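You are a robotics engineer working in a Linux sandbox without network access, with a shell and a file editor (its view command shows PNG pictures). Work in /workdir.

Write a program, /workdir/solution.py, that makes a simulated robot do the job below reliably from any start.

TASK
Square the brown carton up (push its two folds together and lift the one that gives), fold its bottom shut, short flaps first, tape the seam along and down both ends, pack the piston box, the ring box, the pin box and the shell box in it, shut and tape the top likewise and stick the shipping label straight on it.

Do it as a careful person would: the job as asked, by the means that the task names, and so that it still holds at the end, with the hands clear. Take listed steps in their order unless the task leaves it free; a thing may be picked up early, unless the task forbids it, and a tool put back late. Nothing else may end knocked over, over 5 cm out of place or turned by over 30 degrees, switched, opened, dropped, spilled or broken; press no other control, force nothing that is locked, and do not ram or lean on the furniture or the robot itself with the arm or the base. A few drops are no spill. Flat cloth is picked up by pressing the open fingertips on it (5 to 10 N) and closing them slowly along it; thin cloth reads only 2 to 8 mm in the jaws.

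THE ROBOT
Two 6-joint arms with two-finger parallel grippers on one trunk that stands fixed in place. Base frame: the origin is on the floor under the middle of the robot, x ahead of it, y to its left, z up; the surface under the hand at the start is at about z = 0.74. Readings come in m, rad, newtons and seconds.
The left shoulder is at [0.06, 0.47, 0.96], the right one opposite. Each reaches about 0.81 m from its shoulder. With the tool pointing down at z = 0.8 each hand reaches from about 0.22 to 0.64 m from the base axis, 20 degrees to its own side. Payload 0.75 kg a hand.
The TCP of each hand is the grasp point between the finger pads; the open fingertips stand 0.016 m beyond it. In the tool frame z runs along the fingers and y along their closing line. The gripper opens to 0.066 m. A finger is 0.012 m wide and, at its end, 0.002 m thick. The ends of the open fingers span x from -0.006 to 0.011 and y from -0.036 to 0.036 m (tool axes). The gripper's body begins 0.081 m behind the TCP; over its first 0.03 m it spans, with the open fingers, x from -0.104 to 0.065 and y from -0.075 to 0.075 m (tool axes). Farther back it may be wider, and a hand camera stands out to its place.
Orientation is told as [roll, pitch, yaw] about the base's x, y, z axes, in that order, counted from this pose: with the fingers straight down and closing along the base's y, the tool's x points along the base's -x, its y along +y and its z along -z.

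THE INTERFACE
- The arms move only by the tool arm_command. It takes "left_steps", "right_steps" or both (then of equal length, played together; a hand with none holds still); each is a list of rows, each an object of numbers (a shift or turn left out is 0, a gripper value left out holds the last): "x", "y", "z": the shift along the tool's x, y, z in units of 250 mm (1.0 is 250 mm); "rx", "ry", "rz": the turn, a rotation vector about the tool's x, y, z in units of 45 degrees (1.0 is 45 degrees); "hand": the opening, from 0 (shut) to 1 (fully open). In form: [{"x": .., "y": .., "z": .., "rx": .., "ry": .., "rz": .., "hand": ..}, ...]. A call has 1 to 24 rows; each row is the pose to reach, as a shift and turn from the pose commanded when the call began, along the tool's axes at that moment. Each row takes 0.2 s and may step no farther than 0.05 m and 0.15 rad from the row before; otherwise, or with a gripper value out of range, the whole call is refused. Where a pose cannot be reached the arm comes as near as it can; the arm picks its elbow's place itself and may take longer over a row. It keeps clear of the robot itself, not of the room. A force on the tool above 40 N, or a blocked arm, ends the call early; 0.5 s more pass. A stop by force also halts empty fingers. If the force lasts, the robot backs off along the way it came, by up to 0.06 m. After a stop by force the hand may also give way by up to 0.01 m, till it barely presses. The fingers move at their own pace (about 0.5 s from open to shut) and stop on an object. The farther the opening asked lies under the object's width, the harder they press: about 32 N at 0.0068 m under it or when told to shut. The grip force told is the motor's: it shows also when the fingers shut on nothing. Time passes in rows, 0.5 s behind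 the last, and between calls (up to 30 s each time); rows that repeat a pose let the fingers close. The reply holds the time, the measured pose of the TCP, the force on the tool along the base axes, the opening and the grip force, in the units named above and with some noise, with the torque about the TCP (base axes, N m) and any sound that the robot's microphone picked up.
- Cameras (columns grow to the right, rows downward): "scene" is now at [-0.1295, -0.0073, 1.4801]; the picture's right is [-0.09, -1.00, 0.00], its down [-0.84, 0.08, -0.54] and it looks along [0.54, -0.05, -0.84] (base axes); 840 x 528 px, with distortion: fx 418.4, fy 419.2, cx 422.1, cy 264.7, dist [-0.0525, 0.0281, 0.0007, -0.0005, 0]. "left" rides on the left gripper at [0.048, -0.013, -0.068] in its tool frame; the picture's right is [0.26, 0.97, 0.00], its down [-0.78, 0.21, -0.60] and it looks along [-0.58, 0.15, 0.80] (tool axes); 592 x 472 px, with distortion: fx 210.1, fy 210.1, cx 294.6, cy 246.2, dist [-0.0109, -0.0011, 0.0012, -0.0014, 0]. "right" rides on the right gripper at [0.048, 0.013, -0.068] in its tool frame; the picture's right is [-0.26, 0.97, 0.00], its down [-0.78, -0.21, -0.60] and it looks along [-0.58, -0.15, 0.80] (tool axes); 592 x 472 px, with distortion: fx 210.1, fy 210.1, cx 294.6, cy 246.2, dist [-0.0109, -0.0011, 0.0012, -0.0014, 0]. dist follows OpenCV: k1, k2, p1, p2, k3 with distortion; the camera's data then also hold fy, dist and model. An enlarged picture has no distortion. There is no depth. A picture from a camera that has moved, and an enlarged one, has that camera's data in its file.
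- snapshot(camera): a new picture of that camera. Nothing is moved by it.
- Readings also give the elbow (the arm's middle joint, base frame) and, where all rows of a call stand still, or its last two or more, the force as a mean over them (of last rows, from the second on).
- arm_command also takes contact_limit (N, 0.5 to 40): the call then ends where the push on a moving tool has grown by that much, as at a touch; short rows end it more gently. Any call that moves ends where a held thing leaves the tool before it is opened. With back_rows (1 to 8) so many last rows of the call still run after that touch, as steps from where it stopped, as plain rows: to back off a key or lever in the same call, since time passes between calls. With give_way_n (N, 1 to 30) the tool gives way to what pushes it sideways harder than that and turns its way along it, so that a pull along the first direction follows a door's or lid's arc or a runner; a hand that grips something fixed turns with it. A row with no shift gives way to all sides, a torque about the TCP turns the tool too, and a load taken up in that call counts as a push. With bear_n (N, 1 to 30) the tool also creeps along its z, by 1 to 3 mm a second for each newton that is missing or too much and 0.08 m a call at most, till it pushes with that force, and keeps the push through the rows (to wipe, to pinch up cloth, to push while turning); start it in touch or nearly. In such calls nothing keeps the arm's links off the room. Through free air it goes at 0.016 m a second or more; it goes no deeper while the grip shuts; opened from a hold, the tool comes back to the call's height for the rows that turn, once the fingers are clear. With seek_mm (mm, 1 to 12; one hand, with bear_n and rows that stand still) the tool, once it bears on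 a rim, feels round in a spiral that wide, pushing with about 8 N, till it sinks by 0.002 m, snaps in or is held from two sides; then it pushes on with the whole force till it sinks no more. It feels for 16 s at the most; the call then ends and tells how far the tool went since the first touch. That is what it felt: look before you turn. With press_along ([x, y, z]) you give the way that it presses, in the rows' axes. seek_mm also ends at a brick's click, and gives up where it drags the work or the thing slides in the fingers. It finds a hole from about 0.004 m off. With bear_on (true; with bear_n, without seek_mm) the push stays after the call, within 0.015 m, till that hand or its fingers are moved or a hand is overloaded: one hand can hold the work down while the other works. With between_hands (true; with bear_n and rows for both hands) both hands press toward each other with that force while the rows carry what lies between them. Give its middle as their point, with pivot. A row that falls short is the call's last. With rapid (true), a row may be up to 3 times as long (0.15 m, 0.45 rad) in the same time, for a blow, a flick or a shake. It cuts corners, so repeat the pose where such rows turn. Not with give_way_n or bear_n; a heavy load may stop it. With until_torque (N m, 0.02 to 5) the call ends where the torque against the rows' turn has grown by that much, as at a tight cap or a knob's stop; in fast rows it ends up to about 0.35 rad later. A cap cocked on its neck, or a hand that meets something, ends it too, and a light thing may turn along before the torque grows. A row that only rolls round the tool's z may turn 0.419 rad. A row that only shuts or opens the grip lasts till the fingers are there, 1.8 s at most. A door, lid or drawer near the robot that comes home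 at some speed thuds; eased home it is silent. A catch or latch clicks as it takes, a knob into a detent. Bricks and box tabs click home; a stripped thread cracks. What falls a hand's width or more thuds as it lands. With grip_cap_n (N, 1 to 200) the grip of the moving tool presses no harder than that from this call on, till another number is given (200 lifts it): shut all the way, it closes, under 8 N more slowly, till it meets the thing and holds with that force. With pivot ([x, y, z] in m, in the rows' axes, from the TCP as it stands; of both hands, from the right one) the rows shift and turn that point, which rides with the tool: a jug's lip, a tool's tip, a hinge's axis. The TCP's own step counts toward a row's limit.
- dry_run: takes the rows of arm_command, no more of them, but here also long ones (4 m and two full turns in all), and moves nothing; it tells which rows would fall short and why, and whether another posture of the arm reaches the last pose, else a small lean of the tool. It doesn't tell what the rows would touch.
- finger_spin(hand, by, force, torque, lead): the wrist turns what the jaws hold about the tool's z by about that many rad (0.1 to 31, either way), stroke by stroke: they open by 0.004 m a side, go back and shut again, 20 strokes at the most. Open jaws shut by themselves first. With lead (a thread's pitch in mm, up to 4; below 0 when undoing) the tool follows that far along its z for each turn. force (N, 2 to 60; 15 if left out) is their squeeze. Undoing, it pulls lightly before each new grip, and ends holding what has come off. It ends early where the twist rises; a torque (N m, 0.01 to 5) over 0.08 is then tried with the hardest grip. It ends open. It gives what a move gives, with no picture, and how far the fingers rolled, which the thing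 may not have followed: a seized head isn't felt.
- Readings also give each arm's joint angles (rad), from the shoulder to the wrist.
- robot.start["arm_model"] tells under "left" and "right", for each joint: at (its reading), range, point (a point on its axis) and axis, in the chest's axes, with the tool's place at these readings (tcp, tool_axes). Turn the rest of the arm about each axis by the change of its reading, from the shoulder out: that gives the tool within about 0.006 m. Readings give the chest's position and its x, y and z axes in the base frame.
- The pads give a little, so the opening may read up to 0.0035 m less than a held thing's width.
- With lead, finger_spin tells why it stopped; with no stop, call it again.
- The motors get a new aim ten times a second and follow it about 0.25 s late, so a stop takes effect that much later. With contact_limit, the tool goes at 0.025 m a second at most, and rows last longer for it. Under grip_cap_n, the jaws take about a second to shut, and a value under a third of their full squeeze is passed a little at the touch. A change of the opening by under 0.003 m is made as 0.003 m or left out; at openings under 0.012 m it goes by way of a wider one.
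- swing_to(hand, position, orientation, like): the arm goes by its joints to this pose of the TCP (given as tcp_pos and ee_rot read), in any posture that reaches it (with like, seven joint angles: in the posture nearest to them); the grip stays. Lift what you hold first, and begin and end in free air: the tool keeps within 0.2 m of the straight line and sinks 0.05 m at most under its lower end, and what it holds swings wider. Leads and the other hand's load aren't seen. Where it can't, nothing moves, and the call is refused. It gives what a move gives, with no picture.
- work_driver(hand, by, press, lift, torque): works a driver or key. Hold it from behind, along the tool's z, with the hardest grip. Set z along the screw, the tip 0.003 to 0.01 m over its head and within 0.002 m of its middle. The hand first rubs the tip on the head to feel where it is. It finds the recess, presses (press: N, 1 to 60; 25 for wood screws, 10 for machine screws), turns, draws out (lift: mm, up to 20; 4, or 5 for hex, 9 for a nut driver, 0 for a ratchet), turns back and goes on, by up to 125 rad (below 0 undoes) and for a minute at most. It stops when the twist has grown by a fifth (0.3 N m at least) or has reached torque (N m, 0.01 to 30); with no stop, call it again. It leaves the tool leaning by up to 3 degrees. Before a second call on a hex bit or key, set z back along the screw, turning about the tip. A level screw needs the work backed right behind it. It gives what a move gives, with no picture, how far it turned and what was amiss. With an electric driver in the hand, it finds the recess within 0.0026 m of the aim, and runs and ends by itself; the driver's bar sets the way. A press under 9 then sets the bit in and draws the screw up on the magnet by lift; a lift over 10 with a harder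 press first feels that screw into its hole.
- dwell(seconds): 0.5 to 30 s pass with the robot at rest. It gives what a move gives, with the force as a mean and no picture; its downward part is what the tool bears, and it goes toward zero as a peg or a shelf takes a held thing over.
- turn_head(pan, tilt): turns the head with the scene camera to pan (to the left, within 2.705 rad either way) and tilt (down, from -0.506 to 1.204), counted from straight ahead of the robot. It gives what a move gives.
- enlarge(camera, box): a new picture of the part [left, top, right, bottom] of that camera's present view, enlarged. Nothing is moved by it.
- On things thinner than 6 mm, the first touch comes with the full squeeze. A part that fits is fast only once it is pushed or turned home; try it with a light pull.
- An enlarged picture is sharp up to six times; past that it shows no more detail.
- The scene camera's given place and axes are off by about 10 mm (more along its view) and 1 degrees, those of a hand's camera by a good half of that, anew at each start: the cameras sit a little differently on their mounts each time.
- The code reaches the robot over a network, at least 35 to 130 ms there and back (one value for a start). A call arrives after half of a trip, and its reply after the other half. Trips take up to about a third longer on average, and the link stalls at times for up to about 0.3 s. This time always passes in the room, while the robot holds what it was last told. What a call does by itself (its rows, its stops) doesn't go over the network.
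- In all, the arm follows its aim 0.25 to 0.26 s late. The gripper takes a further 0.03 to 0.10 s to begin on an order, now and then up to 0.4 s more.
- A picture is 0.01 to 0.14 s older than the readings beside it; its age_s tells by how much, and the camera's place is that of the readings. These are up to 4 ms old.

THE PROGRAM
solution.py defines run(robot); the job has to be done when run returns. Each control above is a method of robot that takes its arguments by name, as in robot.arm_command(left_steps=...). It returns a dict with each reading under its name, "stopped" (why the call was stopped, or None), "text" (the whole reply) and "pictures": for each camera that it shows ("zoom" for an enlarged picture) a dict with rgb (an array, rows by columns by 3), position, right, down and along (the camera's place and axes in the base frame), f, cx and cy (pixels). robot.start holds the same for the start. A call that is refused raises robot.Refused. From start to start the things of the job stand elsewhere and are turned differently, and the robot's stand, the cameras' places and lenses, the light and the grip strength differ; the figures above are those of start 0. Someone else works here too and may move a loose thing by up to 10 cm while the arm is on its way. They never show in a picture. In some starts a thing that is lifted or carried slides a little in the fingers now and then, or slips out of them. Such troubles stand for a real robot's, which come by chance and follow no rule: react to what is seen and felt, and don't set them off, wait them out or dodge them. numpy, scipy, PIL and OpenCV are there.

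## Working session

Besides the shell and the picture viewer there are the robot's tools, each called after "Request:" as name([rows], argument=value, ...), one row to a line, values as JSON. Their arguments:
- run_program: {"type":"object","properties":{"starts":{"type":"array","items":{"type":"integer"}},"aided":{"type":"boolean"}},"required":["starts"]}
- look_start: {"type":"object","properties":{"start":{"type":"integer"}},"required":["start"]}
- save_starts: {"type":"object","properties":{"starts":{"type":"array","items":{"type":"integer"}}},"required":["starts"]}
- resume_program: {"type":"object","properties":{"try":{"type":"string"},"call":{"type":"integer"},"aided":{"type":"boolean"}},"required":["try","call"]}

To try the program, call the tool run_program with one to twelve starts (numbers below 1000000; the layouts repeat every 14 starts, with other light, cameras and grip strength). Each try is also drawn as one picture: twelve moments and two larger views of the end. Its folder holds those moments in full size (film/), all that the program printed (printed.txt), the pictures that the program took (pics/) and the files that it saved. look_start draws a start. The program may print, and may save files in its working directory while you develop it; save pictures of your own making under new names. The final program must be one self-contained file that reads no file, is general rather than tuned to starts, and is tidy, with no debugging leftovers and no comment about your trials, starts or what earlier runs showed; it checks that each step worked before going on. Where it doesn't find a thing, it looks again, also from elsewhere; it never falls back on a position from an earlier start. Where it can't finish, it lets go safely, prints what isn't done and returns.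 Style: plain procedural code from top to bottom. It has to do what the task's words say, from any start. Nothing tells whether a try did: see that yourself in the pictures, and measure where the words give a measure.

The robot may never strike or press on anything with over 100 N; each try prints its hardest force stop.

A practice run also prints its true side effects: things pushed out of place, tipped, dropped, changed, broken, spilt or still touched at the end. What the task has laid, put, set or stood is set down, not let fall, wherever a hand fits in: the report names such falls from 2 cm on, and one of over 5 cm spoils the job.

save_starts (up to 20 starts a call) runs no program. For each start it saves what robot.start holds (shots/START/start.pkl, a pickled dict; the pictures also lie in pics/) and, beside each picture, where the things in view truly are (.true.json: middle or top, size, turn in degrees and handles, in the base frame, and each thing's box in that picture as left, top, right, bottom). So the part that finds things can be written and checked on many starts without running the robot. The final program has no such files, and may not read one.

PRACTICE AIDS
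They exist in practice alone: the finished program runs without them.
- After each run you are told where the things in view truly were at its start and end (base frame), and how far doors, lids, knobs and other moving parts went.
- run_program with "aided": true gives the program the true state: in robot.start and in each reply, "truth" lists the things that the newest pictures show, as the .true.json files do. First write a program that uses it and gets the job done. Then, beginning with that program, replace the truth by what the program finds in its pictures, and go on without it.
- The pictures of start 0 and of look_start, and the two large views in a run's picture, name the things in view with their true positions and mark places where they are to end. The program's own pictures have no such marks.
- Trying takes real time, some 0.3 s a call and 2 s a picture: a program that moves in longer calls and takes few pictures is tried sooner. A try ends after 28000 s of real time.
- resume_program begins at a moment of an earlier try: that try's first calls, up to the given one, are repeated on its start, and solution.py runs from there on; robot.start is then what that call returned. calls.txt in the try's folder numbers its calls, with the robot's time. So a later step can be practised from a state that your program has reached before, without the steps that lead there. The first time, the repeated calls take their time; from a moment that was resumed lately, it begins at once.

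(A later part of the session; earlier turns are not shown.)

```bash
cd /workdir && wc -l src/*.py && cat src/f_pack.py
```

```text
  397 src/a_motion.py
  612 src/b_vision.py
  145 src/c_paths.py
  491 src/d_steps.py
  248 src/e_tape.py
  107 src/f_pack.py
  101 src/g_label.py
   41 src/h_run.py
 2142 total


# ---------------------------------------------------------------- turning over and packing

# Each box's place on the carton's floor, the side that the hand's back is turned to, its tilt and its lean.
SLOTS = {'piston box': (0.0, -0.041, -1, -3, 0), 'ring box': (0.038, 0.037, 1, -7, -10),
         'pin box': (-0.03, 0.007, 1, 0, 5), 'shell box': (-0.025, 0.048, 1, -11, 2)}


def bottom_is_up():
    return seam_share(see_standing(), ON_FLAPS) > 0.5


def turn_over():
    """Roll the carton over between the hands, so that it stands on its taped bottom."""
    if bottom_is_up():
        S.update(rim=ON_FLAPS, flaps=SHUT)
        C = slide(S['packing'])
        options = [{hand: carry_path(hand, turning_over(C, S['packing'], way), roll) for hand, roll in zip(HANDS, rolls)}
                   for way in (1, -1) for rolls in itertools.product(ROLLS, ROLLS)]
        paths = choose(options, lambda paths: min(margin(hand, paths[hand], OPEN, obstacles()) for hand in HANDS))
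        goto(paths, dict.fromkeys(HANDS, 0.06))
        check_standing()
        S.update(rim=ON_BOTTOM, flaps=UPRIGHT)
        carry(paths, 5)
        if bottom_is_up():
            raise Trouble('the carton did not turn over')


def spread_long_flaps():
    """Bend the long flaps outward to make room for the hand."""
    C = see_standing()
    if moved(C, S['packing'], 0.025, 8):
        C = slide(S['packing'])
    options = [{hand: spreading_path(hand, C, ON_BOTTOM, side * SIDE[hand], roll) for hand, roll in zip(HANDS, rolls)}
               for side in (1, -1) for rolls in itertools.product(ROLLS, ROLLS)]
    paths = choose(options, lambda paths: min(margin(hand, paths[hand], 0, obstacles()) for hand in HANDS))
    goto(paths, dict.fromkeys(HANDS, 0))
    check_standing()
    advance({hand: paths[hand][1] for hand in HANDS}, 0.06)
    advance({hand: paths[hand][2:] for hand in HANDS}, 0.06)
    call('dwell', seconds=3)
    advance({hand: [paths[hand][-3], raised(paths[hand][-4], 0.08)] for hand in HANDS}, 0.08)
    park()
    S['flaps'] = SPREAD
    see_standing()
    if max(S['long flaps']) > -40:
        raise Trouble('a long flap did not stay open')


def slot_path(name, C, half):
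    """The left hand's way down to the box's place, with the fingers along the carton."""
    x, y, side, tilt, lean = SLOTS[name]
    height = 2 * CARD + 0.003 + half[2] + max(half[:2]) * abs(sin(lean))
    T = C @ pose((x, y, height), rot('y', lean) @ rot('z', 90 * side)) @ box_hold(half, tilt, 0)
    inner = shifted(T, C[:3, :3] @ (-0.3 * x, -0.2 * y, 0))
    return [aloft('left', inner), raised(inner, 0.12), raised(inner, 0.085), T]


def packing_hold(name, solids):
    """A hold across the box's longest side that suits its place in the carton, or None."""
    B, half = S['things'][name][0]
    holds = [(hold, width) for hold, width in box_holds(half, [SLOTS[name][3]]) if width > 2 * max(half[:2]) - 0.001]
    scores = [margin('left', from_above('left', B @ hold), OPEN, solids) for hold, _ in holds]
    return holds[np.argmax(scores)] if max(scores) > 0.3 else None


def shows_inside(view, name, C):
    """Whether the picture shows the box's colour within the carton."""
    floor, mouth = (drawn(view, [block(raised(C, z), (-0.095, -0.068, 0), (0.095, 0.068, 0.001))]) for z in (0.03, ON_BOTTOM))
    return (view[BOXES[name][0]] & floor & mouth).sum() > 30


def lies_inside(name, C):
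    """Look into the carton from above with the left hand."""
    path = slot_path('pin box', C, vec(*BOXES['pin box'][1]) / 2)[:2]
    goto({'left': path}, {'left': OPEN})
    advance({'left': path[1]}, 0.1)
    inside = shows_inside(look('left'), name, C)
    advance({'left': path[0]}, 0.15)
    park()
    return inside


def pack_box(name):
    C = see_standing()
    if name in S['dropped'] and lies_inside(name, C):
        del S['things'][name]
        return
    if moved(C, S['packing'], 0.03, 10):
        C = slide(S['packing'])
    carton = (raised(C, ON_FLAPS / 2), vec(END, WIDTH / 2 + FLAP, ON_FLAPS / 2))
    see_box(name)
    if packing_hold(name, obstacles(name) + [carton]) is None:
        shift_box(name, [(carton[0], carton[1] + 0.05)], [carton])
    hold = packing_hold(name, obstacles(name) + [carton])
    if hold is None:
        raise Trouble('the left hand cannot take the %s' % name)
    path = slot_path(name, C, S['things'][name][0][1])
    pick_box('left', name, *hold)
    check_standing()
    put_box('left', name, path, hold[1])
    if not shows_inside(look('left'), name, C):
        lose('left', name)
    advance({'left': path[0]}, 0.15)
    park()
    del S['things'][name]
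```

```bash
cd /workdir && cat src/a_motion.py
```

```text
"""Erect, tape, pack, shut and label a carton with two soft arms."""
import itertools

import cv2
import numpy as np
from scipy.spatial.transform import Rotation

HANDS = ('left', 'right')
SIDE = {'left': -1.0, 'right': 1.0}
TABLE = 0.74
DOWN = np.diag([-1.0, 1.0, -1.0])
TIP = 0.016
OPEN = 0.066
UPPER_ARM, ARM_OFFSET, FOREARM, HAND_LENGTH = 0.3059, 0.1970, 0.3, 0.1998
JOINT_RANGE = np.array([[-3.05, 3.05], [-1.81, 1.22], [0.4, 2.85], [-3.05, 3.05], [-1.83, 2.19], [-3.05, 3.05]])
PARKED = np.array([0.35, -0.35, 1.6])
# Degrees that each joint yields per newton metre, and degrees that friction holds it back.
OWN_SAG = np.array([0.0, 0.179, 0.07, 0.39, 0.162, 0.0])
LOAD_SAG = np.array([0.35, 0.25, 0.25, 0.7, 0.35, 3.0])
LINK_FLEX = np.array([0.0, 0.02, 0.0, 0.15, 0.15, 0.0])
JOINT_FRICTION = np.array([0.174, 0.31, 0.12, 0.2, 0.25, 0.18])
GEAR_FRICTION = np.array([0.0, 0.096, 0.068, 0.005, 0.036, 0.0])
SHOULDER_STRENGTH = 12.2
NO_LOAD = (0.0, np.zeros(3))

S = {}


class Trouble(Exception):
    """A step that did not work."""


# ---------------------------------------------------------------- geometry

def vec(*a):
    return np.array(a, float)


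def unit(v):
    return np.asarray(v, float) / np.linalg.norm(v)


def cos(degrees):
    return np.cos(np.radians(degrees))


def sin(degrees):
    return np.sin(np.radians(degrees))


def wrap(degrees, period=360):
    return (degrees + period / 2) % period - period / 2


def rot(axis, degrees):
    axis = np.eye(3)['xyz'.index(axis)] if isinstance(axis, str) else unit(axis)
    return cv2.Rodrigues(axis * np.radians(degrees))[0]


def pose(p=(0, 0, 0), R=None):
    T = np.eye(4)
    T[:3, 3] = p
    if R is not None:
        T[:3, :3] = R
    return T


def nudge(v):
    return pose(v[:3], cv2.Rodrigues(np.array(v[3:6], float))[0])


def spot(x, y, yaw, height=0.0):
    return pose((x, y, TABLE + height), rot('z', yaw))


def heading(v):
    return np.degrees(np.arctan2(v[1], v[0]))


def inv(T):
    return pose(-T[:3, :3].T @ T[:3, 3], T[:3, :3].T)


def apply(T, P):
    return np.asarray(P, float) @ T[:3, :3].T + T[:3, 3]


def shifted(T, d):
    return pose(T[:3, 3] + d, T[:3, :3])


def raised(T, height):
    return shifted(T, (0, 0, height))


def turn_between(A, B):
    return Rotation.from_matrix(A[:3, :3].T @ B[:3, :3]).as_rotvec()


def blend(A, B, t):
    return pose(A[:3, 3] + t * (B[:3, 3] - A[:3, 3]), A[:3, :3] @ cv2.Rodrigues(t * turn_between(A, B))[0])


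def axes(z, y=None, x=None):
    z = unit(z)
    y = unit(np.cross(z, np.cross(y, z) if x is None else x))
    return np.c_[np.cross(y, z), y, z]


def at_tip(p, R):
    return pose(np.asarray(p, float) - R[:, 2] * TIP, R)


# ---------------------------------------------------------------- the arms' model

def shoulder(hand):
    return vec(0.06, -0.47 * SIDE[hand], 0.96)


def forward(hand, q):
    s, d = SIDE[hand], np.degrees(q)
    turned = rot('z', s * d[0])
    elbow = shoulder(hand) + turned @ rot('y', d[1] + np.degrees(ARM_OFFSET))[:, 2] * UPPER_ARM
    forearm = turned @ rot('y', d[1] + d[2])
    R = forearm @ rot('z', s * d[3]) @ rot('y', d[4]) @ rot('z', s * d[5])
    return pose(elbow + forearm[:, 2] * FOREARM + R[:, 2] * HAND_LENGTH, R)


def solve(hand, T, wrist):
    """Joint angles for a tool pose, with the wrist bent one way (1) or the other (-1); None if out of reach."""
    s = SIDE[hand]
    w = T[:3, 3] - T[:3, 2] * HAND_LENGTH - shoulder(hand)
    c = (w @ w - UPPER_ARM ** 2 - FOREARM ** 2) / (2 * UPPER_ARM * FOREARM)
    if abs(c) > 1:
        return None
    bend, turn = np.arccos(c), np.arctan2(w[1], w[0])
    upper = np.arctan2(np.hypot(w[0], w[1]), w[2]) - np.arctan2(FOREARM * np.sin(bend), UPPER_ARM + FOREARM * c)
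    M = (rot('z', np.degrees(turn)) @ rot('y', np.degrees(upper + bend))).T @ T[:3, :3]
    return vec(s * turn, upper - ARM_OFFSET, bend + ARM_OFFSET, s * np.arctan2(wrist * M[1, 2], wrist * M[0, 2]),
               wrist * np.arccos(np.clip(M[2, 2], -1, 1)), s * np.arctan2(wrist * M[2, 1], -wrist * M[2, 0]))


def weight_torques(hand, q, load=NO_LOAD):
    """The torques on the joints from the arm's own weight and from its load."""
    def energy(q):
        T = forward(hand, q)
        own = 2.0 * UPPER_ARM * np.cos(q[1] + ARM_OFFSET) + 1.66 * FOREARM * np.cos(q[1] + q[2]) + 0.108 * T[2, 2]
        return 9.81 * vec(own, load[0] * apply(T, load[1])[2])

    return ((np.array([energy(q + d) for d in 1e-4 * np.eye(6)]) - energy(q)) / 1e-4).T


def read_joints(hand):
    return np.delete(S['now'][hand + '_joint angles'], 2)


def joints(hand):
    """The true posture: the motors' readings with their offsets and the links' flex."""
    q = read_joints(hand)
    return q + S['offset'][hand] - np.radians(LINK_FLEX * weight_torques(hand, q, S['load'][hand]).sum(0))


def measured(hand):
    return forward(hand, joints(hand))


def lead(hand, q):
    """The pose to command so that the soft arm comes to the posture q, which becomes its aim."""
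    S['way'][hand] = np.clip(S['way'][hand] + (q - S['q'][hand]) / 0.002, -1, 1)
    S['q'][hand], S['aim'][hand] = q, forward(hand, q)
    own, load = weight_torques(hand, q, S['load'][hand])
    friction = 0.9 * S['way'][hand] * (JOINT_FRICTION + GEAR_FRICTION * np.abs(own + load))
    lag = OWN_SAG * own + LOAD_SAG * load + LINK_FLEX * (own + load) + friction
    return forward(hand, q - S['offset'][hand] + np.radians(lag))


def pressing(hand, T, force, point):
    """The aim at which the soft arm, held at T by what it touches, pushes with this force at this point."""
    q = solve(hand, T, np.sign(S['q'][hand][4]))
    if q is None:
        raise Trouble('the %s arm cannot reach' % hand)
    local = apply(inv(T), point)
    torque = np.array([(apply(forward(hand, q + d), local) - point) @ force for d in 1e-4 * np.eye(6)]) / 1e-4
    return forward(hand, q + np.radians(LOAD_SAG * torque))


def best_posture(hand, path):
    """The posture at the path's first pose from which all of it can be followed, and its room to the joint limits."""
    poses = path[:1]
    for A, B in zip(path, path[1:]):
        n = int(np.ceil(row_count(A, B, 0.2, 1.0)))
        poses += [blend(A, B, (k + 1) / n) for k in range(n)]
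    best = (None, -9.0)
    for wrist in (np.sign(S['q'][hand][4]), -np.sign(S['q'][hand][4])):
        qs = [solve(hand, T, wrist) for T in poses]
        if any(q is None for q in qs):
            break
        qs = np.unwrap(qs, axis=0)
        low, high = JOINT_RANGE.T + S['offset'][hand]
        room = min((qs - low).min(), (high - qs).min(), 0.9 - np.abs(np.diff(qs, axis=0)).max(initial=0))
        if room > best[1] and best[1] < 0.15:
            best = (qs[0], room)
    return best


def gripper_points(width):
    """Points on the outside of the fingers, the rail, the two cameras and the wrist, in tool axes."""
    half = width / 2
    sections = [((-0.002, 0.009), half + 0.002, TIP), ((-0.011, 0.015), half + 0.012, -0.01),
                ((-0.018, 0.021), half + 0.02, -0.032), ((-0.027, 0.027), min(0.075, half + 0.03), -0.055),
                ((-0.025, 0.025), 0.075, -0.081), ((-0.025, 0.025), 0.04, -0.081), ((-0.025, 0.025), 0.075, -0.104),
                ((0.04, 0.064), 0.03, -0.068), ((0.04, 0.064), 0.03, -0.1), ((-0.104, -0.065), 0.025, -0.1),
                ((-0.112, -0.06), 0.025, -0.145), ((-0.035, 0.035), 0.035, -0.17), ((-0.035, 0.035), 0.04, -0.23)]
    return np.array([(x, s * y, z) for xs, y, z in sections for x in xs for s in (-1, 0, 1) if s or z < -0.06])


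def distance_to(points, solid):
    """How far the nearest of these points is from a solid, which is a pose and three half sizes."""
    d = np.abs(apply(inv(solid[0]), points)) - solid[1]
    return (np.linalg.norm(np.maximum(d, 0), axis=1) + np.minimum(d.max(1), 0)).min()


def clearance(path, width, solids=()):
    """The least gap between the gripper on this path and the solids, the robot itself and the table."""
    local = gripper_points(width)
    points = np.vstack([apply(T, local) for T in path])
    robot = [(pose((-0.325, 0, 0.536)), vec(0.5, 1.0, 0.3))] + [(pose(shoulder(hand)), vec(0.09, 0.1, 0.13)) for hand in HANDS]
    body = points[np.tile(local[:, 2] < -0.02, len(path))]
    return min([body[:, 2].min() - TABLE] + [distance_to(points, solid) for solid in (*robot, *solids)])


def margin(hand, path, width=OPEN, solids=()):
    """How comfortable a path is: 1 with ample room for the joints and the gripper, below 0 if it cannot be done."""
    gap = clearance(path, width, solids) / 0.015
    return gap if gap < 0 else min(1.0, gap, best_posture(hand, path)[1] / 0.15)


def choose(options, score):
    """The first of the options that is comfortable, else the best that can be done at all."""
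    best, best_score = None, 0.0
    for option in options:
        value = score(option)
        if value > best_score + 0.05:
            best, best_score = option, value
        if best_score > 0.95:
            break
    if best is None:
        raise Trouble('no free way for the arms')
    return best


# ---------------------------------------------------------------- moving

def call(name, **args):
    try:
        reply = getattr(S['robot'], name)(**args)
    except S['robot'].Refused as refusal:
        halted()
        raise Trouble('%s was refused: %s' % (name, refusal)) from refusal
    if 'clock' in reply:
        S['now'] = reply
    S['heard'] += ' '.join(line for line in reply['text'].split('\n') if 'heard' in line)
    return reply


def halted():
    """At the start and after a stop, the command of each arm is about the pose that it reads."""
    S['adrift'] = set(HANDS)
    for hand in HANDS:
        turn = Rotation.from_euler('xyz', S['now'][hand + '_ee_rot']).as_matrix()
        S['sent'][hand] = pose(S['now'][hand + '_tcp_pos'], turn @ DOWN)
        S['q'][hand], S['aim'][hand] = joints(hand), measured(hand)


def row_count(A, B, speed, turn):
    return max(np.linalg.norm(B[:3, 3] - A[:3, 3]) / speed, np.linalg.norm(turn_between(A, B)) / turn) / 0.2


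def play(paths, grips=None, **options):
    """Lead the arms through rows of postures, 24 to a call. Returns why they stopped, or None."""
    rows = {hand: [] for hand in paths}
    last = {hand: S['sent'][hand] for hand in paths}
    for postures in zip(*paths.values()):
        to = {hand: lead(hand, q) for hand, q in zip(paths, postures)}
        n = max(1, int(np.ceil(max(row_count(last[hand], to[hand], 0.24, 0.72) for hand in paths))))
        for hand in paths:
            rows[hand] += [blend(last[hand], to[hand], (k + 1) / n) for k in range(n)]
        last = to
    for first in range(0, len(rows[hand]), 24):
        args = {hand + '_steps': [] for hand in paths}
        for hand in paths:
            for T in rows[hand][first:first + 24]:
                d = inv(S['sent'][hand]) @ T
                values = np.r_[d[:3, 3] / 0.25, turn_between(np.eye(4), d) / (np.pi / 4)]
                row = dict(zip(('x', 'y', 'z', 'rx', 'ry', 'rz'), values.tolist()))
                if grips and hand in grips:
                    row['hand'] = float(np.clip(grips[hand] / OPEN, 0, 1))
                args[hand + '_steps'].append(row)
            S['sent'][hand] = T
        reply = call('arm_command', **args, **options)
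        stopped = reply['stopped'] or ('a pose was out of reach' if 'out of reach' in reply['text'] else None)
        if stopped:
            halted()
            return stopped
    return None


def move(goals, speed=0.15, grips=None, turn=0.5, **options):
    """Straight moves through the given poses, all hands in step. Returns why they stopped, or None."""
    goals = {hand: goal if isinstance(goal, list) else [goal] for hand, goal in goals.items()}
    last = {hand: S['aim'][hand] for hand in goals}
    paths = {hand: [S['q'][hand]] for hand in goals}
    for i in range(max(len(goal) for goal in goals.values())):
        to = {hand: goal[min(i, len(goal) - 1)] for hand, goal in goals.items()}
        n = max(1, int(np.ceil(max(row_count(last[hand], to[hand], speed, turn) for hand in goals))))
        for hand, path in paths.items():
            for k in range(n):
                q = solve(hand, blend(last[hand], to[hand], (k + 1) / n), np.sign(path[-1][4]))
                if q is None:
                    raise Trouble('the %s arm cannot reach' % hand)
                path.append(np.unwrap([path[-1], q], axis=0)[1])
        last = to
    return play({hand: path[1:] for hand, path in paths.items()}, grips, **options)


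def swing(goals, speed=0.22, grips=None):
    """Move through the given postures along straight lines in joint space, all hands in step."""
    paths = {}
    for hand, postures in goals.items():
        path = [S['q'][hand]]
        for q in np.atleast_2d(postures):
            line = [forward(hand, between) for between in np.linspace(path[-1], q, 7)]
            n = sum(row_count(A, B, speed, 0.65) for A, B in zip(line, line[1:]))
            n = max(1, int(np.ceil(max(n, np.abs(q - path[-1]).max() / 0.16))))
            path += list(np.linspace(path[-1], q, n + 1)[1:])
        paths[hand] = path[1:]
    n = max(len(path) for path in paths.values())
    stopped = play({hand: path + path[-1:] * (n - len(path)) for hand, path in paths.items()}, grips)
    for hand in goals:
        if not stopped and (hand in S['adrift'] or np.abs(joints(hand) - S['q'][hand]).max() > 0.15):
            anchor(hand)
    return stopped


def anchor(hand):
    """Tell the arm its aim and posture in absolute terms, since rows only count from the last command."""
    T = lead(hand, S['q'][hand])
    call('swing_to', hand=hand, position=T[:3, 3].tolist(), like=np.insert(S['q'][hand], 2, 0.0).tolist(),
         orientation=Rotation.from_matrix(T[:3, :3] @ DOWN).as_euler('xyz').tolist())
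    S['sent'][hand] = T
    S['adrift'].discard(hand)


def parking(q):
    return np.r_[PARKED, q[3:]]


def parked(hand):
    return np.abs(S['q'][hand][:3] - PARKED).max() < 0.05


def park(*hands):
    """Take the hands up and aside, out of the head camera's way."""
    away = [hand for hand in hands or HANDS if not parked(hand)]
    if away:
        swing({hand: parking(S['q'][hand]) for hand in away})


def route(hand, q):
    """Postures that lead to q: directly if the gripper keeps its height, else by way of the parking place."""
    now = S['q'][hand]
    points = gripper_points(OPEN)
    for postures in ([q], [parking(q), q], [parking(now), q]):
        line = np.vstack([np.linspace(a, b, 9) for a, b in zip([now] + postures, postures)])
        lows = [apply(forward(hand, between), points)[:, 2].min() for between in line]
        if min(lows) > min(lows[0], lows[-1], TABLE + 0.28) - 0.01:
            return postures
    return [parking(now), parking(q), q]


def goto(paths, grips=None):
    """Bring each hand to the first pose of its path, in a posture from which it can follow the rest."""
    goals = {}
    for hand, path in paths.items():
        q, room = best_posture(hand, path)
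        if room < 0:
            raise Trouble('the %s arm cannot reach' % hand)
        goals[hand] = route(hand, q)
    if swing(goals, grips=grips):
        raise Trouble('a hand met something on its way')


def squeeze(widths, **options):
    """Work the grippers while the arms stand still."""
    rows = {hand + '_steps': [{'hand': float(np.clip(width / OPEN, 0, 1))}] * 4 for hand, width in widths.items()}
    if call('arm_command', **rows, **options)['stopped']:
        halted()
```

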